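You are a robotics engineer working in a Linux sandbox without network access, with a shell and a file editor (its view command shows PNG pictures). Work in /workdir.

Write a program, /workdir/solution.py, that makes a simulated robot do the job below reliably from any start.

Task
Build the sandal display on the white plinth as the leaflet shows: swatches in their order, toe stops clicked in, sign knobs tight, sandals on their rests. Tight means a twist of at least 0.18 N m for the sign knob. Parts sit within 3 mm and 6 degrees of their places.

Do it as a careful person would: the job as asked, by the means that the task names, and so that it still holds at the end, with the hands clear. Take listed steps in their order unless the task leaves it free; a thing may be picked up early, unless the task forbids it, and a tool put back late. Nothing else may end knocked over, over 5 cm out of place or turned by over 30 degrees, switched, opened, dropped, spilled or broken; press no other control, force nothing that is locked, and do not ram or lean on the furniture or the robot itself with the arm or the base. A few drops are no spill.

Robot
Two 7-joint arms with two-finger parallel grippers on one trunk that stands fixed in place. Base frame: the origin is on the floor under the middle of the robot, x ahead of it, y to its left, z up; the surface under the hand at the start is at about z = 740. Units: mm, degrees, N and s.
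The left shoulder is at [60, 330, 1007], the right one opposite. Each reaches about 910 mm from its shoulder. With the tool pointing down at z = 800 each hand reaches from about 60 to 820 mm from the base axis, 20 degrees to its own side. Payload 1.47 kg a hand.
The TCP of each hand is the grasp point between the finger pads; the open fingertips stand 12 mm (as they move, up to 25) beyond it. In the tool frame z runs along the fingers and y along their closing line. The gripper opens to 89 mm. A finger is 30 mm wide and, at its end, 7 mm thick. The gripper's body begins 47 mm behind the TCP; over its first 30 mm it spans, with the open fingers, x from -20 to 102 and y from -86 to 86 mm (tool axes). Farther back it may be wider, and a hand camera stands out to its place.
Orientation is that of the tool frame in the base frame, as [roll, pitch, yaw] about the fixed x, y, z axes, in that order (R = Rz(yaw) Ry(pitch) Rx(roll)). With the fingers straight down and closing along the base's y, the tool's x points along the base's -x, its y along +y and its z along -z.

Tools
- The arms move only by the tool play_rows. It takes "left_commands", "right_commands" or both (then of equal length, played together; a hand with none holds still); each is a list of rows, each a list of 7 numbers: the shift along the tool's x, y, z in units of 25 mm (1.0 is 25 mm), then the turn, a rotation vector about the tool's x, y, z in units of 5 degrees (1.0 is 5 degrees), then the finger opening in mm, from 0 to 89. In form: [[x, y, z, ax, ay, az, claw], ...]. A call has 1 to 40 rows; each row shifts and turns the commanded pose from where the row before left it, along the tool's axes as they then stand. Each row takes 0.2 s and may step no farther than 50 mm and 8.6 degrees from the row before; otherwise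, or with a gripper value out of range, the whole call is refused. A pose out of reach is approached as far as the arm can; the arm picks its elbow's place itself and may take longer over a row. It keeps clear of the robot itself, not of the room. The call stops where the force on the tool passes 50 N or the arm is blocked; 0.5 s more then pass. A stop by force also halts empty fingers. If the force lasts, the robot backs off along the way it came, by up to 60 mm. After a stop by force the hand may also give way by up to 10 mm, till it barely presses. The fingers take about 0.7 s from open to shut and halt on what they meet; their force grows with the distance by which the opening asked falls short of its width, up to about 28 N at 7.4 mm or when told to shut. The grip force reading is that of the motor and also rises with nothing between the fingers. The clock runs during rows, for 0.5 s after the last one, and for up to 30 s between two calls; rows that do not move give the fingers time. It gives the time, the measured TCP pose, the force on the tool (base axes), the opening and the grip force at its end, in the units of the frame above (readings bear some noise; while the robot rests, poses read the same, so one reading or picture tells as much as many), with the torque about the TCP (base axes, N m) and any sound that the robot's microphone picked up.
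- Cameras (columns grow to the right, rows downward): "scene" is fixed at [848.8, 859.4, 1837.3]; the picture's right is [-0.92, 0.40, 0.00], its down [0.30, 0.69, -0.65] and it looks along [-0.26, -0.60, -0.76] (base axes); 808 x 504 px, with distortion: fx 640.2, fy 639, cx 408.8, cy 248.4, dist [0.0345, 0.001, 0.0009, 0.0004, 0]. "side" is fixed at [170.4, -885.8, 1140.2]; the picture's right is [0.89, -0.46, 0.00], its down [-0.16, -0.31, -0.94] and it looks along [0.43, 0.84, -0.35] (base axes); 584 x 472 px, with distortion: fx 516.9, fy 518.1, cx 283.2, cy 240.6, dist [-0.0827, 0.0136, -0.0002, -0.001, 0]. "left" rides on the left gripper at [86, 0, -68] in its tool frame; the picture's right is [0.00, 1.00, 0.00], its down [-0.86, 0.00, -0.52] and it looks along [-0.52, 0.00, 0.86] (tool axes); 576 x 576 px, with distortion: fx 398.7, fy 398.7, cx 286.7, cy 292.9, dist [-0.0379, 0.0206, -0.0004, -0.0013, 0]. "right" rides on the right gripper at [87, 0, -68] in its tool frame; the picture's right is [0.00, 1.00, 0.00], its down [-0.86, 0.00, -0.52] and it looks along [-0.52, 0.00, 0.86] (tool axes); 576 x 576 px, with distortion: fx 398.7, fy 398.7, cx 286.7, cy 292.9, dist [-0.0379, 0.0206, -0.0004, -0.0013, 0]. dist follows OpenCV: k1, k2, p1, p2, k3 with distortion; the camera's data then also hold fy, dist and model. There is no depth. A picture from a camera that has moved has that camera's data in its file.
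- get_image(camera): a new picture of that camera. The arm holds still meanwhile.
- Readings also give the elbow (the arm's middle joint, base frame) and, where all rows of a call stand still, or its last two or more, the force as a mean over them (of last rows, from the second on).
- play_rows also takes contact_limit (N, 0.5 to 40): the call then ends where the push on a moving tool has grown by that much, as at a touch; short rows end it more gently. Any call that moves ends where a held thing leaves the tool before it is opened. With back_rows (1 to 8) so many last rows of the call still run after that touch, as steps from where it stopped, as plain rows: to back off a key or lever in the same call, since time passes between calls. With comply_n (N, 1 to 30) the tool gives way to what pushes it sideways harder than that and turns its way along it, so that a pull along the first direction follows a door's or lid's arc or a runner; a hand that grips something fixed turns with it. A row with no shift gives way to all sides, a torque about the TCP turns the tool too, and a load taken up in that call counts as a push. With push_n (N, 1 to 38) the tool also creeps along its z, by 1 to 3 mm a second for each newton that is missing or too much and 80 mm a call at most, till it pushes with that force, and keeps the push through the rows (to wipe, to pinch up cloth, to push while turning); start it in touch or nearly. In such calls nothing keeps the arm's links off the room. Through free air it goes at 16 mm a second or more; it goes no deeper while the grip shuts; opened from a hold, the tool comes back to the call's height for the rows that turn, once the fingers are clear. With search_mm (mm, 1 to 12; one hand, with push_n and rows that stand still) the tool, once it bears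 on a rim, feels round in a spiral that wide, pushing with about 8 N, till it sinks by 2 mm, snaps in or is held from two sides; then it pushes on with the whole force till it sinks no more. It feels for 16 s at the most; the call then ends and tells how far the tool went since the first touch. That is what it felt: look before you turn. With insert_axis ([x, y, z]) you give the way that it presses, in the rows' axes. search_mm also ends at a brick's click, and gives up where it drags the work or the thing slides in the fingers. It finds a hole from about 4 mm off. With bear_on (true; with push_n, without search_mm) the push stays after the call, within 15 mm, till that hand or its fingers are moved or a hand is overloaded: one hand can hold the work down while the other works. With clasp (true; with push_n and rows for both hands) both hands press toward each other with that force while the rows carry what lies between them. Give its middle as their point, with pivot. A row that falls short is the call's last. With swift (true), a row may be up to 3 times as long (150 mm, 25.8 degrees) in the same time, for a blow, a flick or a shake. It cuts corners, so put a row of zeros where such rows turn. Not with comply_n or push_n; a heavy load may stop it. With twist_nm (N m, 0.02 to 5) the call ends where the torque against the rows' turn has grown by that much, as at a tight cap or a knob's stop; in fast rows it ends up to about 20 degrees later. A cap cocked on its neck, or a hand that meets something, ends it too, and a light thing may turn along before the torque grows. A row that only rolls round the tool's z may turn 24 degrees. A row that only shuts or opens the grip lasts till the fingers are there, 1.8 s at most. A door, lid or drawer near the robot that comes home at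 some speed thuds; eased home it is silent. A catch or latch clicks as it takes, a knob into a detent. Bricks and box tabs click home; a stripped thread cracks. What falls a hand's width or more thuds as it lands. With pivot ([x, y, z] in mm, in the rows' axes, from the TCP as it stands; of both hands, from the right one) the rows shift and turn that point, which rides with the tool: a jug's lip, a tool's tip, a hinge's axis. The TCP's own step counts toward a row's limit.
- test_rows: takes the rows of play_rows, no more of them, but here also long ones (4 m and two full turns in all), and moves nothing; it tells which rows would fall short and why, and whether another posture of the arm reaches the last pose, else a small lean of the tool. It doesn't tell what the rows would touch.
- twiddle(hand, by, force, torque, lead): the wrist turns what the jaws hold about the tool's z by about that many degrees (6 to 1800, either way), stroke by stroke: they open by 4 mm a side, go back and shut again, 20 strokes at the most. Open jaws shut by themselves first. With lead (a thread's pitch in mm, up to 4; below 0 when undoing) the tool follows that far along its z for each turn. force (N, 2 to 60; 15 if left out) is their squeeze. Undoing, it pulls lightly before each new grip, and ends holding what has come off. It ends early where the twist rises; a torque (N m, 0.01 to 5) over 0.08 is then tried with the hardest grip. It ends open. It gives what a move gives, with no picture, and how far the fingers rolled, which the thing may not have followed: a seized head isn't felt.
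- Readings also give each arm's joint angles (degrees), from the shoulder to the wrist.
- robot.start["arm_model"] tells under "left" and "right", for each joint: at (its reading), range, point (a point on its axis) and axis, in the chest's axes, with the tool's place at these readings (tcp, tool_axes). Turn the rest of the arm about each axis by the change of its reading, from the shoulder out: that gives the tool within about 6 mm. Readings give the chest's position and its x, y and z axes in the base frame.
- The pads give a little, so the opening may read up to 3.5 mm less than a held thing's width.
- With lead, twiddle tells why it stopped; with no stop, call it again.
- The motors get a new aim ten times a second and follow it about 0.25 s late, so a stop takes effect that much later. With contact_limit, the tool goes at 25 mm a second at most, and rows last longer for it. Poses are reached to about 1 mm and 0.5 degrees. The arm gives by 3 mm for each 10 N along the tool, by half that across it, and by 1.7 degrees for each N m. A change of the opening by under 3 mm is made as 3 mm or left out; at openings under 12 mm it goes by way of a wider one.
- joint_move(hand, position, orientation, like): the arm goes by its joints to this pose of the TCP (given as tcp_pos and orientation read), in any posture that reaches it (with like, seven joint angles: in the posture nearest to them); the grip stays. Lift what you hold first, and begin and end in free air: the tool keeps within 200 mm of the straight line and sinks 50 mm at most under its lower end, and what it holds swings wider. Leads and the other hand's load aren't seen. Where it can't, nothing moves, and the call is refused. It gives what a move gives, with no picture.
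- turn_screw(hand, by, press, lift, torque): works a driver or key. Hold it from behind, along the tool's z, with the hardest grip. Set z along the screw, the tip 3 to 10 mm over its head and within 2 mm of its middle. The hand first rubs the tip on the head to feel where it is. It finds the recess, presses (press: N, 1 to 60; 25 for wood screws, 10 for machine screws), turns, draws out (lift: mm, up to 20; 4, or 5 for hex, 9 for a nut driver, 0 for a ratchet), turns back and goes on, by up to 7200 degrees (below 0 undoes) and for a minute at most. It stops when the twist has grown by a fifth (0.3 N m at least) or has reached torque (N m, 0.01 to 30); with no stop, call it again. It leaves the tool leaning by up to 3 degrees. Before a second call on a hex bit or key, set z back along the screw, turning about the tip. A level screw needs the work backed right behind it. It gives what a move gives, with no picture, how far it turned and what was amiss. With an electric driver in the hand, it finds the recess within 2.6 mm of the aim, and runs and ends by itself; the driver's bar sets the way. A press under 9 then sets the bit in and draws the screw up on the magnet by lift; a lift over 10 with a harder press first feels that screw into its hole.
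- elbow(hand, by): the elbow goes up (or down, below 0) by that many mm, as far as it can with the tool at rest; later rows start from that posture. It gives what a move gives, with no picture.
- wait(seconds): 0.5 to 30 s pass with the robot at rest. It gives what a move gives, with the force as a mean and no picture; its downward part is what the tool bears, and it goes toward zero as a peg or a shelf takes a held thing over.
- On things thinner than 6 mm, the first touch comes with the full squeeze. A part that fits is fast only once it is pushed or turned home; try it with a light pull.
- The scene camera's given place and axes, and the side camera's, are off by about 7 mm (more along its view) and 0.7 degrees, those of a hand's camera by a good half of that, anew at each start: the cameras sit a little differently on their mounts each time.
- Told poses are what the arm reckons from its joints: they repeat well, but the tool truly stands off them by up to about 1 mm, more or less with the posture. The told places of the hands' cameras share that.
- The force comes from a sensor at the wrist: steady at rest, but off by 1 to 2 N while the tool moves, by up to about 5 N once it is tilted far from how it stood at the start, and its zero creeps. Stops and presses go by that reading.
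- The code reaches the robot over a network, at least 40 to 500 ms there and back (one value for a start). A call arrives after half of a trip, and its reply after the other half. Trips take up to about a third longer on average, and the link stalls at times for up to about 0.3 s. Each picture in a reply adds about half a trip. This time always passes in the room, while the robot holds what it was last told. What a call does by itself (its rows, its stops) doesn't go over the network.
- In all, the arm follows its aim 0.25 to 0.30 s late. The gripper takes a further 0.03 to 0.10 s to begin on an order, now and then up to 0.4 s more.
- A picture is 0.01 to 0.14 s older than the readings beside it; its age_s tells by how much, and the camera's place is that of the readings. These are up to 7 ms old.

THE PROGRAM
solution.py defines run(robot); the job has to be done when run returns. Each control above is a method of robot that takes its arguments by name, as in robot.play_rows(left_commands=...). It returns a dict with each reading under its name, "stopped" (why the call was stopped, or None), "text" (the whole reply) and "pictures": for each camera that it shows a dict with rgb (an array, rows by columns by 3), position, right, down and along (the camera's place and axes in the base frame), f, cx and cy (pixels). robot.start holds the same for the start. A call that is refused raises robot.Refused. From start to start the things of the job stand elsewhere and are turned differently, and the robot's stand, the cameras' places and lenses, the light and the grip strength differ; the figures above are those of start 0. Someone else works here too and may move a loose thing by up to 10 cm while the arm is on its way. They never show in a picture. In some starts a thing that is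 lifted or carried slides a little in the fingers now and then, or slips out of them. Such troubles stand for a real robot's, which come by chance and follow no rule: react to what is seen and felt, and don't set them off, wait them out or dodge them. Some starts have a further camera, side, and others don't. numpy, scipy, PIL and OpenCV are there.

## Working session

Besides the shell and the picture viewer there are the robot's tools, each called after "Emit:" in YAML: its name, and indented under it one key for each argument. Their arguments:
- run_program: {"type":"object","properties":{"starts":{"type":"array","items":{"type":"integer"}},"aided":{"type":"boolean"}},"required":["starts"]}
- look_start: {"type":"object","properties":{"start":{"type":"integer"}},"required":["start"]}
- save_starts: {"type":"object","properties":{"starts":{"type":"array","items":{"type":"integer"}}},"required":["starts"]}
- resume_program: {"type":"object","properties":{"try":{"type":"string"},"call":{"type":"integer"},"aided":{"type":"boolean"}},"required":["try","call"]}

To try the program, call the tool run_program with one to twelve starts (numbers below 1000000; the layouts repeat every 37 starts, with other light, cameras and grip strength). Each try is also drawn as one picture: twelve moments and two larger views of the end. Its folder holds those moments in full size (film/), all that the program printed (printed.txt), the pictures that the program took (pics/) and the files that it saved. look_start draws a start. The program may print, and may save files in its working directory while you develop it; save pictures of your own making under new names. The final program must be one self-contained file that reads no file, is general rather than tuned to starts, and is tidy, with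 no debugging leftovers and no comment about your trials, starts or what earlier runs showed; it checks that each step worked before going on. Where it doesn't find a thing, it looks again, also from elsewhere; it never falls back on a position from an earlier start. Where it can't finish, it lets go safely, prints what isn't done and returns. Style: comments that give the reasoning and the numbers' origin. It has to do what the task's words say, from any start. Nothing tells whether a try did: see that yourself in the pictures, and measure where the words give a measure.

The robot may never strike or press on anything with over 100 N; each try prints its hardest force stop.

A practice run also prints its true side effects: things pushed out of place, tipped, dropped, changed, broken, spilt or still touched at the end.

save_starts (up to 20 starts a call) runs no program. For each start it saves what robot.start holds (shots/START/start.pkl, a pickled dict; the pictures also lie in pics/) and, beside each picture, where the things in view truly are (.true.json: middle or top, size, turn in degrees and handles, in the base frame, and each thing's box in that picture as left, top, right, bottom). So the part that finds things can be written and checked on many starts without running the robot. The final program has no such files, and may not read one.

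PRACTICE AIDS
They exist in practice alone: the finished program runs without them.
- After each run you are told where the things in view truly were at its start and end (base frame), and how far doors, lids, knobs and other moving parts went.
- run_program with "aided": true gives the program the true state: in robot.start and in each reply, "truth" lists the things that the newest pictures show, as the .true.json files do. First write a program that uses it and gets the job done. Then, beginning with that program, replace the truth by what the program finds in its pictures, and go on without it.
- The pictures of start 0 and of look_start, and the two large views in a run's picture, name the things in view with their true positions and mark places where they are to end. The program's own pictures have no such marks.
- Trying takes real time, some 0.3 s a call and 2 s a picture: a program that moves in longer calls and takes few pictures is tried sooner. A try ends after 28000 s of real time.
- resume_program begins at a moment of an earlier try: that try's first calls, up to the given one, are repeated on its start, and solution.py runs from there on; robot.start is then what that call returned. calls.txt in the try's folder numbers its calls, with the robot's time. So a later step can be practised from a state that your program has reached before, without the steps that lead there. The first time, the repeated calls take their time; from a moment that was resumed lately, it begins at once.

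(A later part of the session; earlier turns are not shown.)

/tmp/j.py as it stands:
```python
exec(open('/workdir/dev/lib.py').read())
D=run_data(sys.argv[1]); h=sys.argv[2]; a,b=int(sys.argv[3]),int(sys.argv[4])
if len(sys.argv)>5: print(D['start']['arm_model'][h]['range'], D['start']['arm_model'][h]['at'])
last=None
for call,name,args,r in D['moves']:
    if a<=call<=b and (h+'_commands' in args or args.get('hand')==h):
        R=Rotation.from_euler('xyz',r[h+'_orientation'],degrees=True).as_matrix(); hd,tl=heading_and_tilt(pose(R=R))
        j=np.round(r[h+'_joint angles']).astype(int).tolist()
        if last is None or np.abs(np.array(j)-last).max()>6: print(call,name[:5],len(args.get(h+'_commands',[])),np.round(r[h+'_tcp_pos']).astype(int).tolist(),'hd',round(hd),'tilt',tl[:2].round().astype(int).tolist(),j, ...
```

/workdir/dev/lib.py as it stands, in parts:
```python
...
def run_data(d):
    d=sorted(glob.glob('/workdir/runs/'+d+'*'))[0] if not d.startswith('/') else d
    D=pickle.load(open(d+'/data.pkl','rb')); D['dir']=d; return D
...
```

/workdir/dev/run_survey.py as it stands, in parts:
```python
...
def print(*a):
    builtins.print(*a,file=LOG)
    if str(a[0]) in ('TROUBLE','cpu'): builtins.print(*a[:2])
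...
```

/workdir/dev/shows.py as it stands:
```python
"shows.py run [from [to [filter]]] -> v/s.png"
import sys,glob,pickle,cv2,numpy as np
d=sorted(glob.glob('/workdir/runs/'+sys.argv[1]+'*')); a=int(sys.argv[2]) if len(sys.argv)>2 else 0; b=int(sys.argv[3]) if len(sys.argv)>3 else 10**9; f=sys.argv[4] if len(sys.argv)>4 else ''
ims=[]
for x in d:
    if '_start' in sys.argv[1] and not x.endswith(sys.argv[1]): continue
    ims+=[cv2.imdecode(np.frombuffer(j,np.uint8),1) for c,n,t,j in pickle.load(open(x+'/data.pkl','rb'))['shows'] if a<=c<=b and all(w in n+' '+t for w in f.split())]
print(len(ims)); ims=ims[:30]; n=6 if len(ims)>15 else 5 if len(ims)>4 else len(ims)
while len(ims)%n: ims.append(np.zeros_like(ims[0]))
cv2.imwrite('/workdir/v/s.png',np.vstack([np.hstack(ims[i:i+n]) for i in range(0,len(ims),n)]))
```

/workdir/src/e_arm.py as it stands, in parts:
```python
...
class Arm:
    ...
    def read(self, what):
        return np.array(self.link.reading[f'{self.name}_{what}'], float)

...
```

Emit:
run_program:
  starts: [281,283,284,285,293,294,272,270,277]
  aided: true

```text
start 281: the program ran to its end; ended at 1529 s after 954 calls; force stops 0; side effects: none; picture: runs/032_start281/film.png
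truly, at the start (base frame, mm): yellow leather swatch middle [603.0, -95.0, 761.0], turned 90.0 degrees; black leather swatch middle [570.0, -253.0, 761.0], turned -26.0 degrees; green leather swatch middle [622.0, -359.0, 752.0], turned -9.0 degrees; red leather swatch middle [632.0, -199.0, 761.0], turned 141.0 degrees; blue leather swatch middle [404.0, -376.0, 752.0], turned -153.0 degrees; ticket holder middle [302.0, -310.0, 762.0], turned -90.0 degrees; display ticket middle [303.0, 502.0, 773.0], turned -90.0 degrees; short post middle [465.0, 505.0, 787.0], turned 90.0 degrees; shoe rest middle [414.0, 420.0, 781.0], turned -180.0 degrees; sign pole middle [520.0, 505.0, 853.0], turned 90.0 degrees; chalk two-strap sandal middle [415.0, 315.0, 774.0], turned -180.0 degrees; long post middle [465.0, -315.0, 802.0], turned 90.0 degrees; shoe rest middle [414.0, -230.0, 781.0], turned -180.0 degrees; sign pole middle [520.0, -315.0, 853.0], turned 90.0 degrees; chalk two-strap sandal middle [415.0, -125.0, 774.0], turned -180.0 degrees; display sign middle [603.0, 400.0, 777.0], turned -90.0 degrees
truly, at the end (base frame, mm): yellow leather swatch middle [320.0, 218.0, 769.0], turned 95.0 degrees; black leather swatch middle [367.0, 217.0, 769.0], turned -28.0 degrees; green leather swatch middle [413.0, 218.0, 769.0], turned 0.0 degrees; red leather swatch middle [458.0, 217.0, 769.0], turned 145.0 degrees; blue leather swatch middle [505.0, 218.0, 769.0], turned -142.0 degrees; ticket holder middle [313.0, -19.0, 770.0], turned -89.0 degrees; display ticket middle [315.0, -18.0, 793.0], turned -89.0 degrees; short post middle [444.0, 145.0, 802.0], turned 90.0 degrees; shoe rest middle [422.0, 145.0, 839.0], turned 180.0 degrees; sign pole middle [584.0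, 213.0, 867.0], turned 88.0 degrees; chalk two-strap sandal middle [439.0, 144.0, 872.0], turned 180.0 degrees; long post middle [444.0, 45.0, 817.0], turned 90.0 degrees; shoe rest middle [421.0, 45.0, 869.0], turned -180.0 degrees; sign pole middle [584.0, -23.0, 867.0], turned 87.0 degrees; chalk two-strap sandal middle [437.0, 46.0, 902.0], turned -180.0 degrees; display sign middle [585.0, 96.0, 928.0], turned -90.0 degrees
DONE cpu 117 t 1529 calls 954

start 283: the program ran to its end; ended at 1619 s after 951 calls; force stops 0; side effects: none; picture: runs/032_start283/film.png
truly, at the start (base frame, mm): yellow leather swatch middle [681.0, -179.0, 761.0], turned -172.0 degrees; black leather swatch middle [733.0, -393.0, 761.0], turned -102.0 degrees; green leather swatch middle [692.0, -259.0, 761.0], turned 3.0 degrees; red leather swatch middle [666.0, -431.0, 761.0], turned -104.0 degrees; blue leather swatch middle [703.0, -307.0, 761.0], turned 90.0 degrees; ticket holder middle [417.0, -477.0, 752.0], turned 178.0 degrees; display ticket middle [403.0, 402.0, 773.0], turned -90.0 degrees; short post middle [565.0, 405.0, 787.0], turned 90.0 degrees; shoe rest middle [514.0, 320.0, 781.0], turned -180.0 degrees; sign pole middle [620.0, 405.0, 853.0], turned 90.0 degrees; chalk two-strap sandal middle [515.0, 215.0, 774.0], turned -180.0 degrees; long post middle [565.0, -415.0, 802.0], turned 90.0 degrees; shoe rest middle [514.0, -330.0, 781.0], turned -180.0 degrees; sign pole middle [620.0, -415.0, 853.0], turned 90.0 degrees; chalk two-strap sandal middle [515.0, -225.0, 774.0], turned -180.0 degrees; display sign middle [703.0, 300.0, 777.0], turned -90.0 degrees
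truly, at the end (base frame, mm): yellow leather swatch middle [420.0, 119.0, 769.0], turned -142.0 degrees; black leather swatch middle [466.0, 118.0, 769.0], turned -92.0 degrees; green leather swatch middle [512.0, 118.0, 769.0], turned 5.0 degrees; red leather swatch middle [558.0, 118.0, 769.0], turned -157.0 degrees; blue leather swatch middle [604.0, 118.0, 769.0], turned 71.0 degrees; ticket holder middle [414.0, -119.0, 770.0], turned -90.0 degrees; display ticket middle [415.0, -119.0, 793.0], turned -90.0 degrees; short post middle [544.0, 45.0, 802.0], turned 90.0 degrees; shoe rest middle [522.0, 46.0, 839.0], turned 180.0 degrees; sign pole middle [684.0, 113.0, 867.0], turned 89.0 degrees; chalk two-strap sandal middle [538.0, 45.0, 872.0], turned 180.0 degrees; long post middle [544.0, -55.0, 817.0], turned 90.0 degrees; shoe rest middle [521.0, -55.0, 869.0], turned -180.0 degrees; sign pole middle [684.0, -123.0, 867.0], turned 87.0 degrees; chalk two-strap sandal middle [537.0, -55.0, 902.0], turned 180.0 degrees; display sign middle [683.0, -5.0, 928.0], turned -90.0 degrees
DONE cpu 147 t 1619 calls 951

start 284: the program ran to its end; ended at 618 s after 378 calls; force stops 0; side effects: none; picture: runs/032_start284/film.png
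truly, at the start (base frame, mm): yellow leather swatch middle [730.0, 200.0, 761.0], turned -95.0 degrees; black leather swatch middle [703.0, -263.0, 761.0], turned 90.0 degrees; green leather swatch middle [667.0, -106.0, 761.0], turned -153.0 degrees; red leather swatch middle [721.0, -304.0, 761.0], turned 168.0 degrees; blue leather swatch middle [703.0, -207.0, 761.0], turned 90.0 degrees; ticket holder middle [369.0, -324.0, 761.0], turned 9.0 degrees; display ticket middle [403.0, 502.0, 773.0], turned -90.0 degrees; short post middle [565.0, 505.0, 787.0], turned 90.0 degrees; shoe rest middle [514.0, 420.0, 781.0], turned -180.0 degrees; sign pole middle [620.0, 505.0, 853.0], turned 90.0 degrees; chalk two-strap sandal middle [515.0, 316.0, 774.0], turned -180.0 degrees; long post middle [565.0, -315.0, 802.0], turned 90.0 degrees; shoe rest middle [514.0, -230.0, 781.0], turned -180.0 degrees; sign pole middle [620.0, -315.0, 853.0], turned 90.0 degrees; chalk two-strap sandal middle [515.0, -125.0, 774.0], turned -180.0 degrees; display sign middle [703.0, 400.0, 777.0], turned -90.0 degrees
truly, at the end (base frame, mm): yellow leather swatch middle [420.0, 218.0, 769.0], turned -119.0 degrees; black leather swatch middle [466.0, 218.0, 769.0], turned 91.0 degrees; green leather swatch middle [512.0, 218.0, 769.0], turned -160.0 degrees; red leather swatch middle [558.0, 218.0, 769.0], turned 148.0 degrees; blue leather swatch middle [603.0, 218.0, 769.0], turned 107.0 degrees; ticket holder middle [369.0, -324.0, 760.0], turned 9.0 degrees; display ticket middle [403.0, 502.0, 773.0], turned -90.0 degrees; short post middle [565.0, 505.0, 787.0], turned 90.0 degrees; shoe rest middle [514.0, 420.0, 781.0], turned -180.0 degrees; sign pole middle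 [620.0, 505.0, 853.0], turned 90.0 degrees; chalk two-strap sandal middle [515.0, 316.0, 774.0], turned -180.0 degrees; long post middle [565.0, -315.0, 802.0], turned 90.0 degrees; shoe rest middle [514.0, -230.0, 781.0], turned -180.0 degrees; sign pole middle [620.0, -315.0, 853.0], turned 90.0 degrees; chalk two-strap sandal middle [515.0, -125.0, 774.0], turned -180.0 degrees; display sign middle [703.0, 400.0, 777.0], turned -90.0 degrees
FAILED at 6 ticket holder: Lost('the ticket holder was not found') cpu 147 t 617 calls 378

start 285: the program ran to its end; ended at 513 s after 263 calls; force stops 0; side effects: none; picture: runs/032_start285/film.png
truly, at the start (base frame, mm): yellow leather swatch middle [713.0, -146.0, 761.0], turned 40.0 degrees; black leather swatch middle [513.0, -350.0, 761.0], turned -167.0 degrees; green leather swatch middle [799.0, -400.0, 756.0], turned 9.0 degrees; red leather swatch middle [800.0, -264.0, 755.0], turned 9.0 degrees; blue leather swatch middle [784.0, -317.0, 761.0], turned -6.0 degrees; ticket holder middle [432.0, -381.0, 762.0], turned -125.0 degrees; display ticket middle [453.0, 452.0, 773.0], turned -90.0 degrees; short post middle [615.0, 455.0, 787.0], turned 90.0 degrees; shoe rest middle [564.0, 370.0, 781.0], turned -180.0 degrees; sign pole middle [670.0, 455.0, 853.0], turned 90.0 degrees; chalk two-strap sandal middle [565.0, 265.0, 774.0], turned -180.0 degrees; long post middle [615.0, -365.0, 802.0], turned 90.0 degrees; shoe rest middle [564.0, -280.0, 781.0], turned -180.0 degrees; sign pole middle [670.0, -365.0, 853.0], turned 90.0 degrees; chalk two-strap sandal middle [565.0, -175.0, 774.0], turned -180.0 degrees; display sign middle [753.0, 350.0, 777.0], turned -90.0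 degrees
truly, at the end (base frame, mm): yellow leather swatch middle [713.0, -146.0, 761.0], turned 40.0 degrees; black leather swatch middle [513.0, -350.0, 761.0], turned -167.0 degrees; green leather swatch middle [891.0, -340.0, 753.0], turned -62.0 degrees; red leather swatch middle [608.0, 168.0, 769.0], turned 69.0 degrees; blue leather swatch middle [655.0, 169.0, 769.0], turned 0.0 degrees; ticket holder middle [432.0, -381.0, 762.0], turned -125.0 degrees; display ticket middle [453.0, 452.0, 773.0], turned -90.0 degrees; short post middle [615.0, 455.0, 787.0], turned 90.0 degrees; shoe rest middle [564.0, 370.0, 781.0], turned 180.0 degrees; sign pole middle [670.0, 455.0, 853.0], turned 90.0 degrees; chalk two-strap sandal middle [565.0, 265.0, 774.0], turned 180.0 degrees; long post middle [615.0, -365.0, 802.0], turned 90.0 degrees; shoe rest middle [564.0, -280.0, 781.0], turned 180.0 degrees; sign pole middle [670.0, -365.0, 853.0], turned 90.0 degrees; chalk two-strap sandal middle [565.0, -175.0, 774.0], turned 180.0 degrees; display sign middle [753.0, 350.0, 777.0], turned -90.0 degrees
FAILED at 3 swatch 3 of 5: Trouble('no grip brings the green swatch to its place') cpu 142 t 512 calls 263

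start 293: the program ran to its end; ended at 1769 s after 961 calls; force stops 0; side effects: none; picture: runs/032_start293/film.png
truly, at the start (base frame, mm): yellow leather swatch middle [627.0, -458.0, 756.0], turned 154.0 degrees; black leather swatch middle [750.0, -335.0, 752.0], turned 139.0 degrees; green leather swatch middle [659.0, -180.0, 761.0], turned 94.0 degrees; red leather swatch middle [677.0, -402.0, 761.0], turned 26.0 degrees; blue leather swatch middle [694.0, -303.0, 761.0], turned 80.0 degrees; ticket holder middle [394.0, -471.0, 752.0], turned 4.0 degrees; display ticket middle [403.0, 402.0, 773.0], turned -90.0 degrees; short post middle [565.0, 405.0, 787.0], turned 90.0 degrees; shoe rest middle [514.0, 320.0, 781.0], turned -180.0 degrees; sign pole middle [620.0, 405.0, 853.0], turned 90.0 degrees; chalk two-strap sandal middle [515.0, 216.0, 774.0], turned -180.0 degrees; long post middle [565.0, -415.0, 802.0], turned 90.0 degrees; shoe rest middle [514.0, -330.0, 781.0], turned -180.0 degrees; sign pole middle [620.0, -415.0, 853.0], turned 90.0 degrees; chalk two-strap sandal middle [515.0, -225.0, 774.0], turned -180.0 degrees; display sign middle [672.0, 311.0, 777.0], turned 89.0 degrees
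truly, at the end (base frame, mm): yellow leather swatch middle [420.0, 119.0, 769.0], turned -163.0 degrees; black leather swatch middle [467.0, 119.0, 769.0], turned 140.0 degrees; green leather swatch middle [513.0, 118.0, 769.0], turned 116.0 degrees; red leather swatch middle [558.0, 119.0, 769.0], turned 31.0 degrees; blue leather swatch middle [604.0, 119.0, 769.0], turned 82.0 degrees; ticket holder middle [413.0, -119.0, 770.0], turned 90.0 degrees; display ticket middle [415.0, -119.0, 793.0], turned -90.0 degrees; short post middle [544.0, 45.0, 802.0], turned 90.0 degrees; shoe rest middle [522.0, 45.0, 839.0], turned 180.0 degrees; sign pole middle [684.0, 113.0, 867.0], turned 88.0 degrees; chalk two-strap sandal middle [539.0, 43.0, 872.0], turned 179.0 degrees; long post middle [543.0, -55.0, 817.0], turned 90.0 degrees; shoe rest middle [521.0, -55.0, 869.0], turned 180.0 degrees; sign pole middle [684.0, -122.0, 867.0], turned 88.0 degrees; chalk two-strap sandal middle [537.0, -54.0, 902.0], turned -179.0 degrees; display sign middle [685.0, -4.0, 928.0], turned 90.0 degrees
DONE cpu 125 t 1769 calls 961

start 294: the program ran to its end; ended at 1608 s after 1073 calls; force stops 0; side effects: none; picture: runs/032_start294/film.png
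truly, at the start (base frame, mm): yellow leather swatch middle [725.0, -243.0, 761.0], turned 46.0 degrees; black leather swatch middle [741.0, -297.0, 761.0], turned 21.0 degrees; green leather swatch middle [799.0, -346.0, 752.0], turned -4.0 degrees; red leather swatch middle [707.0, -458.0, 761.0], turned 22.0 degrees; blue leather swatch middle [753.0, -357.0, 761.0], turned 90.0 degrees; ticket holder middle [556.0, -524.0, 752.0], turned 179.0 degrees; display ticket middle [453.0, 352.0, 773.0], turned -90.0 degrees; short post middle [615.0, 355.0, 787.0], turned 90.0 degrees; shoe rest middle [564.0, 270.0, 781.0], turned -180.0 degrees; sign pole middle [670.0, 355.0, 853.0], turned 90.0 degrees; chalk two-strap sandal middle [565.0, 166.0, 774.0], turned -180.0 degrees; long post middle [615.0, -465.0, 802.0], turned 90.0 degrees; shoe rest middle [564.0, -380.0, 781.0], turned -180.0 degrees; sign pole middle [670.0, -465.0, 853.0], turned 90.0 degrees; chalk two-strap sandal middle [565.0, -275.0, 774.0], turned -180.0 degrees; display sign middle [753.0, 250.0, 777.0], turned -90.0 degrees
truly, at the end (base frame, mm): yellow leather swatch middle [470.0, 68.0, 769.0], turned 56.0 degrees; black leather swatch middle [516.0, 68.0, 769.0], turned 32.0 degrees; green leather swatch middle [562.0, 68.0, 769.0], turned 7.0 degrees; red leather swatch middle [608.0, 68.0, 769.0], turned 17.0 degrees; blue leather swatch middle [654.0, 68.0, 769.0], turned 93.0 degrees; ticket holder middle [463.0, -168.0, 770.0], turned -90.0 degrees; display ticket middle [465.0, -168.0, 793.0], turned -90.0 degrees; short post middle [594.0, -4.0, 802.0], turned 90.0 degrees; shoe rest middle [572.0, -4.0, 839.0], turned 180.0 degrees; sign pole middle [734.0, 63.0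, 867.0], turned 88.0 degrees; chalk two-strap sandal middle [588.0, -6.0, 872.0], turned 180.0 degrees; long post middle [594.0, -105.0, 817.0], turned 90.0 degrees; shoe rest middle [571.0, -106.0, 869.0], turned 180.0 degrees; sign pole middle [734.0, -173.0, 867.0], turned 88.0 degrees; chalk two-strap sandal middle [587.0, -106.0, 902.0], turned -180.0 degrees; display sign middle [735.0, -54.0, 928.0], turned -90.0 degrees
DONE cpu 126 t 1608 calls 1073

start 272: the program ran to its end; ended at 2740 s after 1796 calls; force stops 0; side effects: none; picture: runs/032_start272/film.png
truly, at the start (base frame, mm): yellow leather swatch middle [706.0, -378.0, 753.0], turned 178.0 degrees; black leather swatch middle [761.0, -240.0, 761.0], turned -174.0 degrees; green leather swatch middle [797.0, -184.0, 756.0], turned 173.0 degrees; red leather swatch middle [819.0, -347.0, 753.0], turned -92.0 degrees; blue leather swatch middle [718.0, -95.0, 761.0], turned 114.0 degrees; ticket holder middle [443.0, -296.0, 762.0], turned 29.0 degrees; display ticket middle [453.0, 502.0, 773.0], turned -90.0 degrees; short post middle [615.0, 505.0, 787.0], turned 90.0 degrees; shoe rest middle [564.0, 420.0, 781.0], turned -180.0 degrees; sign pole middle [670.0, 505.0, 853.0], turned 90.0 degrees; chalk two-strap sandal middle [565.0, 315.0, 774.0], turned -180.0 degrees; long post middle [615.0, -315.0, 802.0], turned 90.0 degrees; shoe rest middle [564.0, -230.0, 781.0], turned -180.0 degrees; sign pole middle [670.0, -315.0, 853.0], turned 90.0 degrees; chalk two-strap sandal middle [565.0, -125.0, 774.0], turned -180.0 degrees; display sign middle [753.0, 400.0, 777.0], turned -90.0 degrees
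truly, at the end (base frame, mm): yellow leather swatch middle [471.0, 217.0, 769.0], turned -161.0 degrees; black leather swatch middle [516.0, 217.0, 769.0], turned -166.0 degrees; green leather swatch middle [562.0, 217.0, 769.0], turned -96.0 degrees; red leather swatch middle [608.0, 217.0, 769.0], turned 155.0 degrees; blue leather swatch middle [654.0, 217.0, 769.0], turned 122.0 degrees; ticket holder middle [462.0, -19.0, 770.0], turned 90.0 degrees; display ticket middle [463.0, -20.0, 793.0], turned -90.0 degrees; short post middle [594.0, 144.0, 802.0], turned 90.0 degrees; shoe rest middle [572.0, 144.0, 839.0], turned 180.0 degrees; sign pole middle [734.0, 212.0, 867.0], turned -2.0 degrees; chalk two-strap sandal middle [589.0, 146.0, 872.0], turned 179.0 degrees; long post middle [593.0, 44.0, 817.0], turned 90.0 degrees; shoe rest middle [571.0, 45.0, 869.0], turned 180.0 degrees; sign pole middle [734.0, -25.0, 867.0], turned 87.0 degrees; chalk two-strap sandal middle [588.0, 46.0, 902.0], turned -179.0 degrees; display sign middle [735.0, 94.0, 928.0], turned 90.0 degrees
DONE cpu 193 t 2740 calls 1796

start 270: the program ran to its end; ended at 1478 s after 809 calls; force stops 0; side effects: none; picture: runs/032_start270/film.png
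truly, at the start (base frame, mm): yellow leather swatch middle [762.0, -254.0, 761.0], turned 108.0 degrees; black leather swatch middle [798.0, -378.0, 752.0], turned -172.0 degrees; green leather swatch middle [725.0, -474.0, 761.0], turned 165.0 degrees; red leather swatch middle [503.0, -533.0, 752.0], turned -148.0 degrees; blue leather swatch middle [716.0, -385.0, 761.0], turned -49.0 degrees; ticket holder middle [673.0, -510.0, 758.0], turned 93.0 degrees; display ticket middle [453.0, 352.0, 773.0], turned -90.0 degrees; short post middle [615.0, 355.0, 787.0], turned 90.0 degrees; shoe rest middle [564.0, 270.0, 781.0], turned -180.0 degrees; sign pole middle [670.0, 355.0, 853.0], turned 90.0 degrees; chalk two-strap sandal middle [565.0, 166.0, 774.0], turned -180.0 degrees; long post middle [615.0, -465.0, 802.0], turned 90.0 degrees; shoe rest middle [564.0, -380.0, 781.0], turned -180.0 degrees; sign pole middle [670.0, -465.0, 853.0], turned 90.0 degrees; chalk two-strap sandal middle [565.0, -275.0, 774.0], turned -180.0 degrees; display sign middle [753.0, 250.0, 777.0], turned -90.0 degrees
truly, at the end (base frame, mm): yellow leather swatch middle [429.0, 39.0, 769.0], turned 114.0 degrees; black leather swatch middle [474.0, 40.0, 769.0], turned -165.0 degrees; green leather swatch middle [520.0, 41.0, 769.0], turned 160.0 degrees; red leather swatch middle [566.0, 43.0, 769.0], turned -146.0 degrees; blue leather swatch middle [613.0, 45.0, 769.0], turned -54.0 degrees; ticket holder middle [429.0, -198.0, 770.0], turned 91.0 degrees; display ticket middle [430.0, -197.0, 793.0], turned -89.0 degrees; short post middle [555.0, -30.0, 802.0], turned 92.0 degrees; shoe rest middle [533.0, -30.0, 839.0], turned -178.0 degrees; sign pole middle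 [693.0, 42.0, 867.0], turned 92.0 degrees; chalk two-strap sandal middle [565.0, 166.0, 774.0], turned -180.0 degrees; long post middle [557.0, -130.0, 817.0], turned 92.0 degrees; shoe rest middle [535.0, -131.0, 869.0], turned -178.0 degrees; sign pole middle [670.0, -465.0, 853.0], turned 90.0 degrees; chalk two-strap sandal middle [566.0, -275.0, 774.0], turned -180.0 degrees; display sign middle [753.0, 250.0, 777.0], turned -90.0 degrees
FAILED at 14 left sign pole: Trouble('no grip brings the left sign pole to its place') cpu 171 t 1477 calls 809

start 277: the program ran to its end; ended at 1562 s after 980 calls; force stops 0; side effects: none; picture: runs/032_start277/film.png
truly, at the start (base frame, mm): yellow leather swatch middle [526.0, -475.0, 753.0], turned -176.0 degrees; black leather swatch middle [696.0, -324.0, 761.0], turned -134.0 degrees; green leather swatch middle [676.0, -253.0, 761.0], turned 102.0 degrees; red leather swatch middle [677.0, -390.0, 761.0], turned -105.0 degrees; blue leather swatch middle [749.0, -248.0, 752.0], turned 0.0 degrees; ticket holder middle [373.0, -459.0, 753.0], turned -29.0 degrees; display ticket middle [403.0, 402.0, 773.0], turned -90.0 degrees; short post middle [565.0, 405.0, 787.0], turned 90.0 degrees; shoe rest middle [514.0, 320.0, 781.0], turned -180.0 degrees; sign pole middle [620.0, 405.0, 853.0], turned 90.0 degrees; chalk two-strap sandal middle [515.0, 216.0, 774.0], turned -180.0 degrees; long post middle [565.0, -415.0, 802.0], turned 90.0 degrees; shoe rest middle [514.0, -330.0, 781.0], turned -180.0 degrees; sign pole middle [620.0, -415.0, 853.0], turned 90.0 degrees; chalk two-strap sandal middle [488.0, -235.0, 774.0], turned 3.0 degrees; display sign middle [752.0, 353.0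, 776.0], turned 129.0 degrees
truly, at the end (base frame, mm): yellow leather swatch middle [420.0, 118.0, 769.0], turned 169.0 degrees; black leather swatch middle [467.0, 118.0, 769.0], turned -108.0 degrees; green leather swatch middle [512.0, 119.0, 769.0], turned 103.0 degrees; red leather swatch middle [557.0, 118.0, 769.0], turned -100.0 degrees; blue leather swatch middle [604.0, 118.0, 769.0], turned 3.0 degrees; ticket holder middle [413.0, -119.0, 770.0], turned -90.0 degrees; display ticket middle [415.0, -120.0, 793.0], turned -90.0 degrees; short post middle [544.0, 45.0, 802.0], turned 90.0 degrees; shoe rest middle [522.0, 45.0, 839.0], turned -180.0 degrees; sign pole middle [684.0, 113.0, 867.0], turned 88.0 degrees; chalk two-strap sandal middle [539.0, 43.0, 872.0], turned 180.0 degrees; long post middle [543.0, -55.0, 817.0], turned 90.0 degrees; shoe rest middle [521.0, -55.0, 869.0], turned 180.0 degrees; sign pole middle [684.0, -123.0, 867.0], turned 87.0 degrees; chalk two-strap sandal middle [538.0, -54.0, 902.0], turned -180.0 degrees; display sign middle [685.0, -5.0, 928.0], turned 90.0 degrees
DONE cpu 155 t 1562 calls 980
```

```bash
cd /workdir; grep -v "^ *[0-9]* *[0-9]*   touch\|  seated" runs/032_start284/log.txt | awk '/===== 6/{p=1} p||NR<22' | cut -c1-260 | head -70
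```

```text
   0    0 ===== 0 finding the plinth and the parts, and reading the leaflet
  85  120 kit [545.4  95.1 764.4] 0.02 [764.948, 764.4] [array([ 0.8, -0.7, -0.3]), array([-0.8,  0.7,  0.3])]
  85  120 spot sign 0.78 (array([158. , 304.9,  12.8]), 0.8, 0.0, '{err [0.2 0.  0.1] tilt 1/0 yaw 0/-90}')
  85  120 spot left sandal 0.75 (array([-30. , 219.2,  12.9]), 0.8, 0.5, '{err [ 0.8 -1.3 -0.7] tilt 1/0 yaw 0/-180}')
  85  120 spot right sandal 0.7 (array([ -29.8, -220.2,   12.8]), 0.6, -0.3, '{err [ 1.2 -0.4 -0.7] tilt 1/0 yaw -0/-180}')
  85  120 spot red swatch 0.84 (array([ 176.4, -399.8,   -3.7]), 0.9, -142.1, '{err [ 0.9 -0.7 -0.3] tilt 1/0 yaw -142/168}')
  85  120 spot blue swatch 0.81 (array([ 158.2, -302.3,   -2.9]), 1.0, 124.0, '{err [ 0.7 -0.2  0.6] tilt 1/0 yaw 124/90}')
  85  120 spot green swatch 0.8 (array([ 122. , -201. ,   -2.9]), 0.8, -54.5, '{err [0.4 0.1 0.6] tilt 1/0 yaw -55/-153}')
  85  120 spot yellow swatch 0.77 (array([185.2, 105.1,  -3.6]), 1.3, 37.5, '{err [ 0.6  0.2 -0.2] tilt 1/0 yaw 38/-95}')
  85  120 spot black swatch 0.75 (array([ 158.3, -358.8,   -4. ]), 2.0, -0.3, '{err [ 0.8 -0.7 -0.6] tilt 2/0 yaw -0/90}')
  85  120 spot left sign knob 0.67 (array([ 117.5, -399.7,   -7.5]), 3.3, 9.6, '')
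  85  120 spot right sign knob 0.64 (array([-92.4, 409.6,  -7. ]), 0.7, -93.0, '')
  88  155 leaflet [227.7  10.9 -21.2] 3.27 0.61
  91  159 order [0 1 2 3 4] 0.98
  91  159 ===== 1 swatch 1 of 5
  98  169 examine blue swatch [('blue swatch', 0.88, 0), ('blue swatch', 0.86, 0)]
  98  169 doubles [260. 206.]
  98  169 located blue swatch (array([ 157.9, -302.1,   -3.4]), 0.1, 125.4, '{err [0.3 0.  0. ] tilt 0/0 yaw 125/90}')
  98  169 miss blue swatch 436.0 -7.4 0.1 {err [0.3 0.  0. ] tilt 0/0 yaw 125/90}
  99  169 plan blue swatch right 16.6 grip 26 [-0.5  0.  38.9] 15 open 42.0 headings 43 45 way True
 102  177 confirm blue swatch 0.77 215.98 [-0.1  0.1  0.1] [ 0.2 -0.2 -0. ]
 242  396 ===== 6 ticket holder
 259  417 search ticket holder []
 276  446 search ticket holder []
 295  479 search ticket holder [(0.19, array([-177., -418.,   -4.]))]
 311  506 search ticket holder []
 311  506 TROUBLE the ticket holder was not found
 327  532 search ticket holder [(0.25, array([-177., -419.,   -3.]))]
 343  558 search ticket holder []
 362  590 search ticket holder []
 378  617 search ticket holder []
 378  617 TROUBLE the ticket holder was not found
 378  617 Traceback (most recent call last):
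  File "solution.py", line 2917, in run
    work()
    ~~~~^^
  File "solution.py", line 2618, in set_holder
    self.bring(self.holder, self.on_plinth(self.holder, *RECESS, -SEAT_DEPTH, SEAT_DEPTH, fine=True))
    ~~~~~~~~~~^^^^^^^^^^^^^^^^^^^^^^^^^^^^^^^^^^^^^^^^^^^^^^^^^^^^^^^^^^^^^^^^^^^^^^^^^^^^^^^^^^^^^^^
  File "solution.py", line 2529, in bring
    self.locate(part)
    ~~~~~~~~~~~^^^^^^
  File "solution.py", line 2004, in locate
    raise Lost(f'the {part.name} was not found')
<run_path>.Lost: the ticket holder was not found
```

```bash
cd /workdir; awk '/===== 3/{p=1} p' runs/032_start285/log.txt | cut -c1-240 | head -60
```

```text
 208  384 ===== 3 swatch 3 of 5
 217  399 examine green swatch [('green swatch', 0.68, 20), ('green swatch', 0.66, 20)]
 217  399 doubles [245. 202.]
 217  399 located green swatch (array([ 204.6, -445.9,   -8.8]), 21.8, 161.8, '{err [ 0.3 -0.3 -0.6] tilt 22/23 yaw 162/9}')
 217  399 miss green swatch 616.1 -13.2 21.8 {err [ 0.3 -0.3 -0.6] tilt 22/23 yaw 162/9}
 218  399 plan green swatch right 6.8 grip 26 [-9.6  0.  34.4] 38 open 42.0 headings 22 26 way True
 221  411 confirm green swatch 0.79 194.63 [-0.1 -0.1  0.2] [ 0.  -0.2 -0.2]
 223  416 gripped green swatch 25.9 26 {err [ 0.1 -0.4 -0.4] tilt 22/23 yaw 14/9}
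 226  419     > play_rows stopped in row 5 (right hand): the held thing left the tool; the commanded pose is now the measured one ['heard: thud']
 226  419 TROUBLE the right arm did not get there: stopped in row 5 (right hand): the held thing left the tool; the commanded pose is now the measured one
 241  445 search green swatch [(0.88, array([ 297., -385.,  -12.]))]
 250  462 examine green swatch [('green swatch', 0.8, 91), ('green swatch', 0.8, 85)]
 250  462 doubles [190. 137.]
 250  462 located green swatch (array([ 296.5, -384.8,  -11.3]), 85.3, -151.9, '{err [ 0.3  0.9 -0.2] tilt 85/90 yaw -152/-62}')
 250  462 miss green swatch 605.0 -15.7 85.3 {err [ 0.3  0.9 -0.2] tilt 85/90 yaw -152/-62}
 250  462 TROUBLE no grip brings the green swatch to its place
 257  485 plinth 0.75 [-0.2  0.3 -0. ] 0.11
 257  485 miss green swatch 605.0 -15.7 85.3 {err [ 0.3  0.9 -0.2] tilt 85/90 yaw -152/-62}
 257  485 TROUBLE no grip brings the green swatch to its place
 257  485 miss green swatch 605.0 -15.7 85.3 {err [ 0.3  0.9 -0.2] tilt 85/90 yaw -152/-62}
 257  485 TROUBLE no grip brings the green swatch to its place
 263  512 plinth 0.76 [-0.   0.6 -0. ] 0.09
 263  512 miss green swatch 605.0 -15.7 85.3 {err [ 0.3  0.9 -0.2] tilt 85/90 yaw -152/-62}
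 263  512 TROUBLE no grip brings the green swatch to its place
 263  512 miss green swatch 605.0 -15.7 85.3 {err [ 0.3  0.9 -0.2] tilt 85/90 yaw -152/-62}
 263  512 TROUBLE no grip brings the green swatch to its place
 263  512 Traceback (most recent call last):
  File "solution.py", line 2917, in run
    work()
    ~~~~^^
  File "solution.py", line 2615, in set_swatch
    self.bring(part, self.on_plinth(part, *WELLS[k], -SEAT_DEPTH, SEAT_DEPTH))
    ~~~~~~~~~~^^^^^^^^^^^^^^^^^^^^^^^^^^^^^^^^^^^^^^^^^^^^^^^^^^^^^^^^^^^^^^^^
  File "solution.py", line 2532, in bring
    errand = self.next_errand(part, place, regripped)
  File "solution.py", line 2329, in next_errand
    raise Trouble(f'no grip brings the {part.name} to its place')
<run_path>.Trouble: no grip brings the green swatch to its place
```

```bash
cd /workdir; grep -n "TROUBLE\|=====\|plinth\|kit\|> " runs/032_start270/log.txt | cut -c1-220 | head -80
```

```text
1:   0    0 ===== 0 finding the plinth and the parts, and reading the leaflet
2:  84  141 kit [595.1 -54.6 764.7] -0.02 [764.6678571428572, 764.9799999999999] [array([-0.1, -0.9,  0.2]), array([ 0.2,  0.9, -0.2])]
16:  91  183 ===== 1 swatch 1 of 5
33: 135  260 ===== 2 swatch 2 of 5
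44: 162  309     > play_rows stopped in row 4 (right hand): it sank and bears again, or is held from two sides; the commanded pose is now the measured one ['the right tool went since the first touch: [-1.5, 0.2, -6.7]']
49: 165  312 ===== 3 swatch 3 of 5
63: 194  367 ===== 4 swatch 4 of 5
74: 219  415     > play_rows stopped in row 4 (right hand): it sank and bears again, or is held from two sides; the commanded pose is now the measured one ['the right tool went since the first touch: [-1.9, 0.4, -6.8]']
79: 222  418 ===== 5 swatch 5 of 5
92: 248  462 ===== 6 ticket holder
113: 295  542 ===== 7 ticket
122: 315  582     > play_rows stopped in row 4 (left hand): it sank and bears again, or is held from two sides; the commanded pose is now the measured one ['the left tool went since the first touch: [-3.1, 5.2, -10.1]']
127: 319  586 ===== 8 left post
137: 339  620 ===== 9 right post
147: 360  654 ===== 10 left shoe rest
157: 386  699 ===== 11 right shoe rest
167: 410  740 ===== 12 left toe stop
184: 466  833     > play_rows  ['heard: snap']
188: 475  850 ===== 13 right toe stop
201: 519  922     > play_rows  ['heard: snap']
205: 528  939 ===== 14 left sign pole
206: 535  949 plinth 0.83 [ 0.7 -0.  -0. ] 0.02
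241: 764 1395     > elbow  ['right hand out of reach, approached as far as the arm can: row 1']
251: 796 1453 TROUBLE no grip brings the left sign pole to its place
254: 796 1453 TROUBLE no grip brings the left sign pole to its place
255: 803 1466 plinth 0.04 [ 4.3 -1.1  0. ] 1.91
258: 803 1466 TROUBLE no grip brings the left sign pole to its place
261: 803 1466 TROUBLE no grip brings the left sign pole to its place
262: 809 1477 plinth 0.03 [3.1 1.1 0. ] 0.76
265: 809 1477 TROUBLE no grip brings the left sign pole to its place
268: 809 1477 TROUBLE no grip brings the left sign pole to its place
274:    self.bring(self.poles[side], self.on_plinth(self.poles[side], POLE_X, side * POLE_Y, 0, 27, wobbly=True))
```

```bash
cd /workdir; sed -n 205,262p runs/032_start270/log.txt | cut -c1-260; for r in 281 283 293 294 272 277; do echo $r; grep "TROUBLE\|untwist\|SLID" runs/032_start$r/log.txt | cut -c1-170; done
```

```text
 528  939 ===== 14 left sign pole
 535  949 plinth 0.83 [ 0.7 -0.  -0. ] 0.02
 535  949 miss left sign pole 299.2 -13.9 0.0 {err [0.2 0.4 0.3] tilt 0/0 yaw -0/90}
 538  956 plan left sign pole left 7.7 grip 12 [-12.7   0.  132. ] 30 open 28.0 headings -3 13 way True
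 541  961 confirm left sign pole 0.67 201.68 [ 1.7 -0.6  0. ] [-0.2 -0.6  0. ]
 545  969 gripped left sign pole 12.0 12 {err [0.8 0.1 0.3] tilt 1/0 yaw 0/90}
 549  974 in hand left sign pole 0.36 0.55 294 sunk -0.3 0.6 {err [-0.  -1.9 -0.7] tilt 0/1 yaw -0/90} {err [-0.1 -1.3 -0.4] tilt 1/1 yaw -0/90}
 554  982   touch 26.0 of 27 [ 0.6 -0.2 26. ] [ 0.5 -1.4 -0.5]
 559  989   touch 20.9 of 27 [ 1.5  0.2 20.9] [ 0.6 -1.6 -1.5]
 560  991   seated -0.0 [ 1.  -0.5 -0. ] [-0.4 -1.9  2.8]
 563  995 confirm left sign pole 0.51 207.1 [ 2.  -1.4  0. ] [-0.4 -0.6 -0.5]
 570 1006 examine left sign pole [('left sign pole', 0.37, 1)]
 575 1018 examine left sign pole [('left sign pole', 0.34, 0)]
 585 1038 search left sign pole [(0.39, array([ 181., -128.,   84.])), (0.35, array([141., 107., 100.])), (0.27, array([146.,  80., 102.])), (0.24, array([149.,  65.,  99.]))]
 594 1057 examine left sign pole [('left sign pole', 0.06, 4)]
 599 1069 examine left sign pole [('left sign pole', 0.07, 3)]
 607 1083 examine left sign pole [('left sign pole', 0.24, 2)]
 612 1095 examine left sign pole [('left sign pole', 0.19, 3)]
 625 1118 search left sign pole [(0.34, array([149., 268.,  -9.])), (0.28, array([140., 118., 118.])), (0.22, array([135., 252.,  -5.])), (0.21, array([136., 274.,   7.]))]
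 635 1146 examine left sign pole [('left sign pole', 0.36, 92)]
 640 1157 examine left sign pole [('left sign pole', 0.38, 90)]
 646 1168 examine left sign pole [('left sign pole', 0.29, 1)]
 651 1180 examine left sign pole [('left sign pole', 0.29, 0)]
 667 1203 search left sign pole [(0.57, array([142.,  99., 104.])), (0.51, array([146.,  76., 105.])), (0.36, array([148., 348.,  -6.])), (0.36, array([-15., 252., -11.]))]
 673 1221 examine left sign pole [('left sign pole', 0.16, 19)]
 678 1233 examine left sign pole [('left sign pole', 0.14, 19)]
 684 1242 examine left sign pole [('left sign pole', 0.21, 89)]
 688 1251 examine left sign pole [('left sign pole', 0.29, 91)]
 704 1275 search left sign pole [(0.45, array([149., 272.,  -8.])), (0.31, array([148., 315.,  -8.])), (0.23, array([137., 132., 100.])), (0.18, array([135., 303.,  -3.]))]
 710 1294 examine left sign pole [('left sign pole', 0.36, 93)]
 714 1303 examine left sign pole [('left sign pole', 0.32, 92)]
 732 1331 search left sign pole [(0.53, array([ -46., -179.,   -2.])), (0.52, array([ -26., -178.,   -2.])), (0.49, array([ -94., -180.,   -4.])), (0.46, array([  15., -177.,   -3.]))]
 738 1349 examine left sign pole [('left sign pole', 0.28, 87)]
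 743 1361 examine left sign pole [('left sign pole', 0.31, 89)]
 749 1368 examine left sign pole [('left sign pole', 0.31, 90)]
 754 1380 examine left sign pole [('left sign pole', 0.35, 90)]
 764 1395     > elbow  ['right hand out of reach, approached as far as the arm can: row 1']
 764 1395 untwist right [-170.   32.  140.  116.  -20.   89.  -87.] 40.0
 778 1415 search left sign pole [(0.54, array([  17., -173.,  -10.])), (0.47, array([ -48., -180.,    0.])), (0.44, array([ -83., -177.,   -9.])), (0.41, array([ -19., -177.,   -3.]))]
 786 1438 examine left sign pole [('left sign pole', 0.31, 87)]
 789 1442 examine left sign pole [('left sign pole', 0.31, 87)]
 796 1453 examine left sign pole [('left sign pole', 0.47, 101)]
 796 1453 doubles [82. -1.]
 796 1453 located left sign pole (array([-109.5, -179.8,  -12.1]), 101.9, -88.3, '{err [-184.5  230.7 -100.4] tilt 102/0 yaw -88/90}')
 796 1453 miss left sign pole 404.1 -114.6 101.9 {err [-184.5  230.7 -100.4] tilt 102/0 yaw -88/90}
 796 1453 meeting offers 0
 796 1453 TROUBLE no grip brings the left sign pole to its place
 796 1453 miss left sign pole 404.1 -114.6 101.9 {err [-184.5  230.7 -100.4] tilt 102/0 yaw -88/90}
 796 1453 meeting offers 0
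 796 1453 TROUBLE no grip brings the left sign pole to its place
 803 1466 plinth 0.04 [ 4.3 -1.1  0. ] 1.91
 803 1466 miss left sign pole 404.1 -114.6 101.9 {err [-184.5  230.7 -100.4] tilt 102/0 yaw -88/90}
 803 1466 meeting offers 0
 803 1466 TROUBLE no grip brings the left sign pole to its place
 803 1466 miss left sign pole 404.1 -114.6 101.9 {err [-184.5  230.7 -100.4] tilt 102/0 yaw -88/90}
 803 1466 meeting offers 0
 803 1466 TROUBLE no grip brings the left sign pole to its place
 809 1477 plinth 0.03 [3.1 1.1 0. ] 0.76
281
 286  461 untwist left [-170.   33.  139.  117.  -21.   90.   52.] 40.0
283
 285  475 untwist right [-100.   16.   69.   87.  165.  -87. -100.] 40.0
 421  680 TROUBLE the right shoe rest has slipped out
 511  821 untwist right [-170.   33.  139.  117.  -21.   89.   51.] 6.0
 531  843 untwist right [-169.   33.  139.  117.  -21.   89.   51.] 6.0
 557  891 untwist right [-169.   34.  139.  117.  -21.   90.  -38.] 40.0
293
 319  576 untwist right [-100.   15.   69.   87.  166.  -87. -134.] 40.0
294
 313  471 untwist right [-170.   33.  139.  117.  -21.   90.  -48.] 40.0
272
 112  183   SLID 2.34
 269  434 untwist left [-168.   34.  138.  116.  -22.   90.   53.] 40.0
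 333  527 untwist left [-170.   33.  140.  117.  -21.   90.   53.] 40.0
 739 1142 TROUBLE the left sign pole does not go into its place
 828 1318 untwist left [  76.  -18. -104.   88.  163.  -88.  -98.] 40.0
1775 2710 untwist right [-171.   33.  140.  117.  -20.   89.   85.] -5.0
1796 2740 untwist right [-173.   33.  141.  118.  -20.   89.   50.] -16.0
277
 188  295 TROUBLE the right arm did not get there: stopped in row 8 (right hand): the held thing left the tool; the commanded pose is now the measured one
 358  559 TROUBLE the short post did not come along
```

View /workdir/runs/032_start270/film.png

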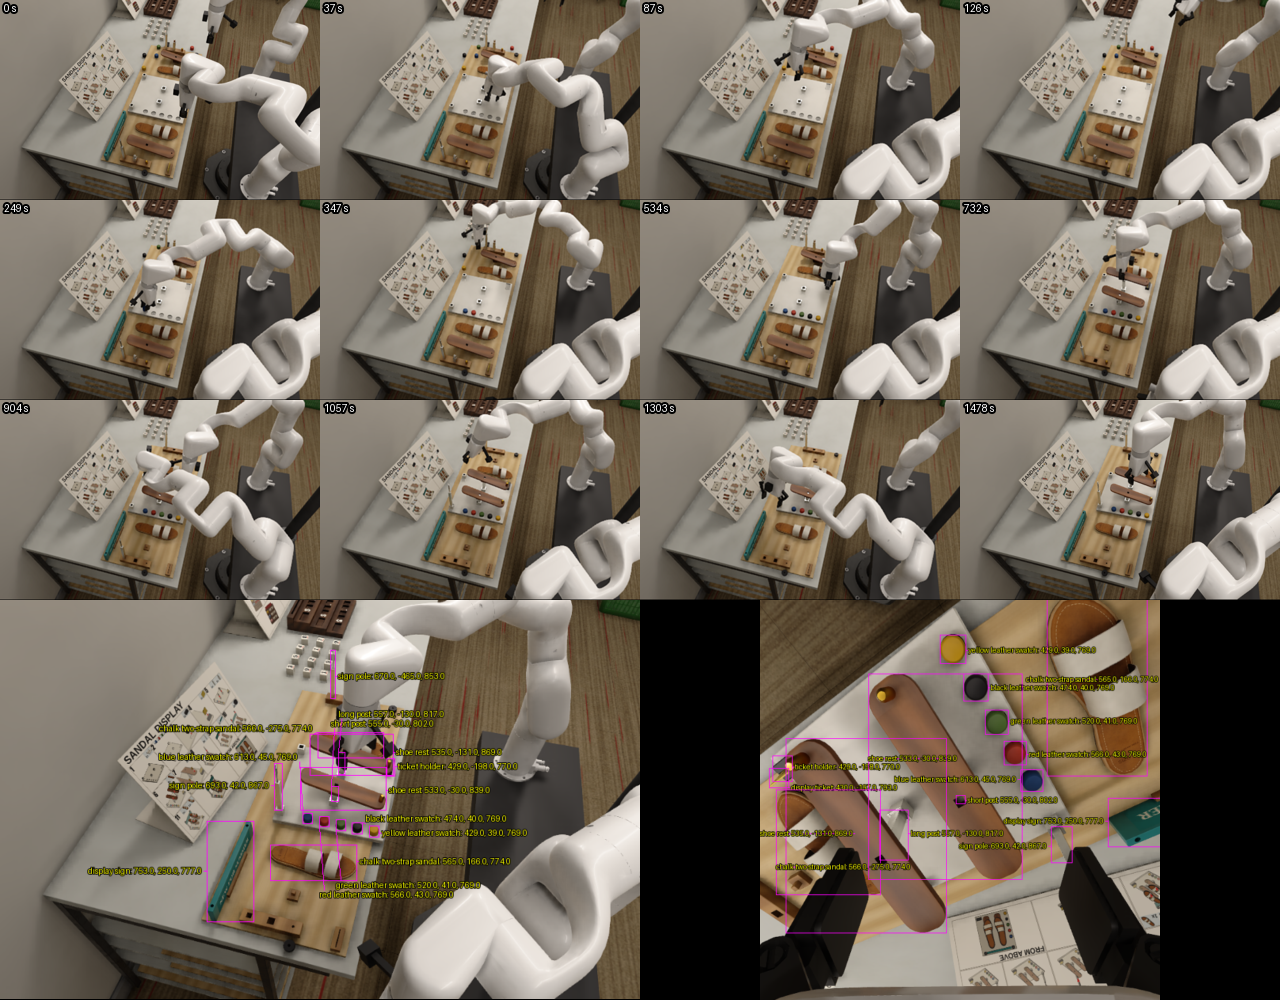

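```bash
cd /workdir; cat > /tmp/tr.py <<'EOF'
exec(open('/workdir/dev/lib.py').read())
D=run_data(sys.argv[1]); key=sys.argv[2]; last={}
for v in D['views']:
    for t in v['truth'] or []:
        if key in t['name']:
            c=np.array(t['centre']); k=t['name']
            if all(np.linalg.norm(c-p)>1.5 for p in last.get(k,[])[-2:]):
                print(v['call'],v['hand'],k,c,round(t['yaw']),round(t['tilt'])); last.setdefault(k,[]).append(c)
EOF
python /tmp/tr.py 032_start270 "short post"; python /tmp/tr.py 032_start270 "pole";python /tmp/tr.py 032_start270 "yellow"; python /tmp/j.py 032_start270 left 555 680 | cut -c1-130; python dev/shows.py 032_start270 560 620
```

```text
6 left short post [615. 355. 787.] 90 0
330 left short post [595.  -3. 838.] 90 0
339 left short post [595.  -4. 801.] 90 0
714 left short post [555. -30. 802.] 92 2
6 left sign pole [670. 355. 853.] 90 0
6 left sign pole [ 670. -465.  853.] 90 0
549 left sign pole [734.  64. 909.] 90 1
563 left sign pole [734.  64. 867.] 90 0
563 left sign pole [ 671. -465.  853.] 90 0
714 left sign pole [693.  42. 867.] 92 0
6 left yellow leather swatch [ 762. -254.  761.] 108 0
239 right yellow leather swatch [469.  67. 790.] 111 1
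248 right yellow leather swatch [471.  68. 769.] 112 0
714 left yellow leather swatch [429.  39. 769.] 114 0
555 play_ 1 [721, 64, 926] hd 0 tilt [0, -30] [16, 33, 11, 88, -31, 35, 45] [254, 266, 1224]
565 play_ 6 [669, 77, 1039] hd -11 tilt [-7, -39] [10, 12, 14, 107, -27, 24, 34] [166, 298, 1283]
568 play_ 12 [672, 122, 1024] hd 59 tilt [-13, -24] [7, 15, 12, 100, 2, 40, 75] [181, 304, 1278]
569 play_ 11 [674, 163, 1010] hd 121 tilt [-17, -10] [7, 21, 4, 87, 16, 59, 126] [213, 306, 1261]
572 play_ 14 [656, 120, 1011] hd 26 tilt [-10, -13] [6, 19, 15, 91, 0, 55, 45] [202, 303, 1267]
573 play_ 14 [639, 76, 1010] hd -69 tilt [-2, -16] [2, 21, 28, 90, -18, 57, -34] [208, 301, 1264]
574 play_ 14 [622, 34, 1010] hd -165 tilt [5, -19] [2, 26, 39, 86, -35, 65, -115] [222, 291, 1253]
577 play_ 18 [715, 90, 1027] hd -54 tilt [-24, -17] [-9, 30, 33, 81, 2, 48, -39] [248, 331, 1238]
580 play_ 16 [596, -40, 967] hd -143 tilt [9, -12] [18, 38, 34, 70, -36, 77, -89] [256, 236, 1210]
583 play_ 18 [653, 102, 968] hd -18 tilt [-3, -7] [8, 27, 17, 84, -8, 62, 8] [235, 290, 1245]
584 play_ 17 [705, 235, 968] hd 100 tilt [-15, -2] [4, 34, -1, 71, 16, 72, 98] [269, 315, 1219]
587 play_ 14 [310, 592, 1096] hd 154 tilt [0, 0] [-20, -24, -20, 118, -8, 85, 116] [-16, 321, 1295]
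630 play_ 11 [516, 367, 1006] hd 97 tilt [15, -15] [-3, -14, 4, 131, -18, 50, 108] [39, 325, 1304]
631 play_ 10 [697, 168, 927] hd 45 tilt [28, -28] [14, 31, 14, 91, -55, 58, 100] [245, 272, 1233]
634 play_ 14 [722, 271, 930] hd 111 tilt [0, 0] [-3, 44, 14, 62, -10, 76, 121] [299, 330, 1185]
637 play_ 18 [695, 197, 914] hd -14 tilt [8, -7] [-8, 38, 32, 79, -32, 67, 17] [278, 331, 1209]
638 play_ 17 [669, 126, 899] hd -131 tilt [15, -13] [-7, 42, 45, 83, -52, 70, -81] [285, 320, 1202]
639 elbow 0 [669, 127, 899] hd -131 tilt [16, -13] [8, 35, 22, 85, -37, 62, -87] [263, 282, 1219]
642 play_ 20 [720, 129, 1054] hd -76 tilt [-39, -9] [-15, 36, 33, 70, 20, 63, -73] [266, 357, 1220]
645 play_ 17 [624, 33, 1026] hd -164 tilt [5, -20] [7, 24, 33, 84, -32, 65, -117] [215, 283, 1257]
648 play_ 14 [640, 76, 1026] hd -69 tilt [-2, -16] [7, 20, 22, 88, -15, 58, -36] [201, 292, 1266]
649 play_ 14 [657, 119, 1026] hd 26 tilt [-10, -13] [10, 19, 10, 89, 2, 57, 44] [199, 297, 1268]
650 play_ 14 [674, 164, 1026] hd 121 tilt [-17, -10] [12, 21, -2, 85, 18, 62, 124] [211, 300, 1262]
653 play_ 9 [498, 247, 1047] hd 114 tilt [28, 12] [26, 10, -4, 92, -20, 100, 136] [155, 288, 1286]
656 play_ 9 [702, 443, 982] hd 117 tilt [-14, -7] [-9, 35, -9, 68, 21, 75, 95] [266, 372, 1218]
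659 play_ 9 [608, 453, 982] hd 71 tilt [-14, 5] [-14, 25, -4, 80, 14, 84, 50] [226, 377, 1250]
662 play_ 15 [612, 281, 981] hd -31 tilt [0, -2] [-5, 15, 12, 97, -3, 67, -24] [184, 331, 1278]
663 play_ 14 [617, 124, 982] hd -126 tilt [12, -9] [3, 24, 28, 87, -27, 72, -88] [219, 296, 1256]
666 play_ 8 [650, 156, 1023] hd -82 tilt [0, 0] [1, 31, 23, 68, -12, 84, -60] [252, 305, 1233]
669 play_ 8 [724, 110, 1040] hd -78 tilt [-39, -8] [-14, 38, 34, 69, 18, 62, -73] [276, 352, 1210]
672 play_ 15 [644, -24, 1012] hd -144 tilt [12, -16] [26, 42, 23, 54, -35, 83, -97] [261, 211, 1191]
675 play_ 14 [657, 36, 1012] hd -51 tilt [2, -14] [20, 30, 13, 73, -17, 67, -15] [236, 255, 1235]
676 play_ 13 [668, 91, 1012] hd 35 tilt [-8, -12] [18, 24, 3, 81, 2, 60, 55] [220, 274, 1252]
677 play_ 13 [680, 145, 1012] hd 120 tilt [-17, -10] [18, 24, -8, 84, 20, 61, 124] [219, 286, 1255]
680 play_ 16 [702, 242, 932] hd 52 tilt [31, -25] [32, 29, -18, 95, -39, 49, 93] [225, 245, 1240]
13
```

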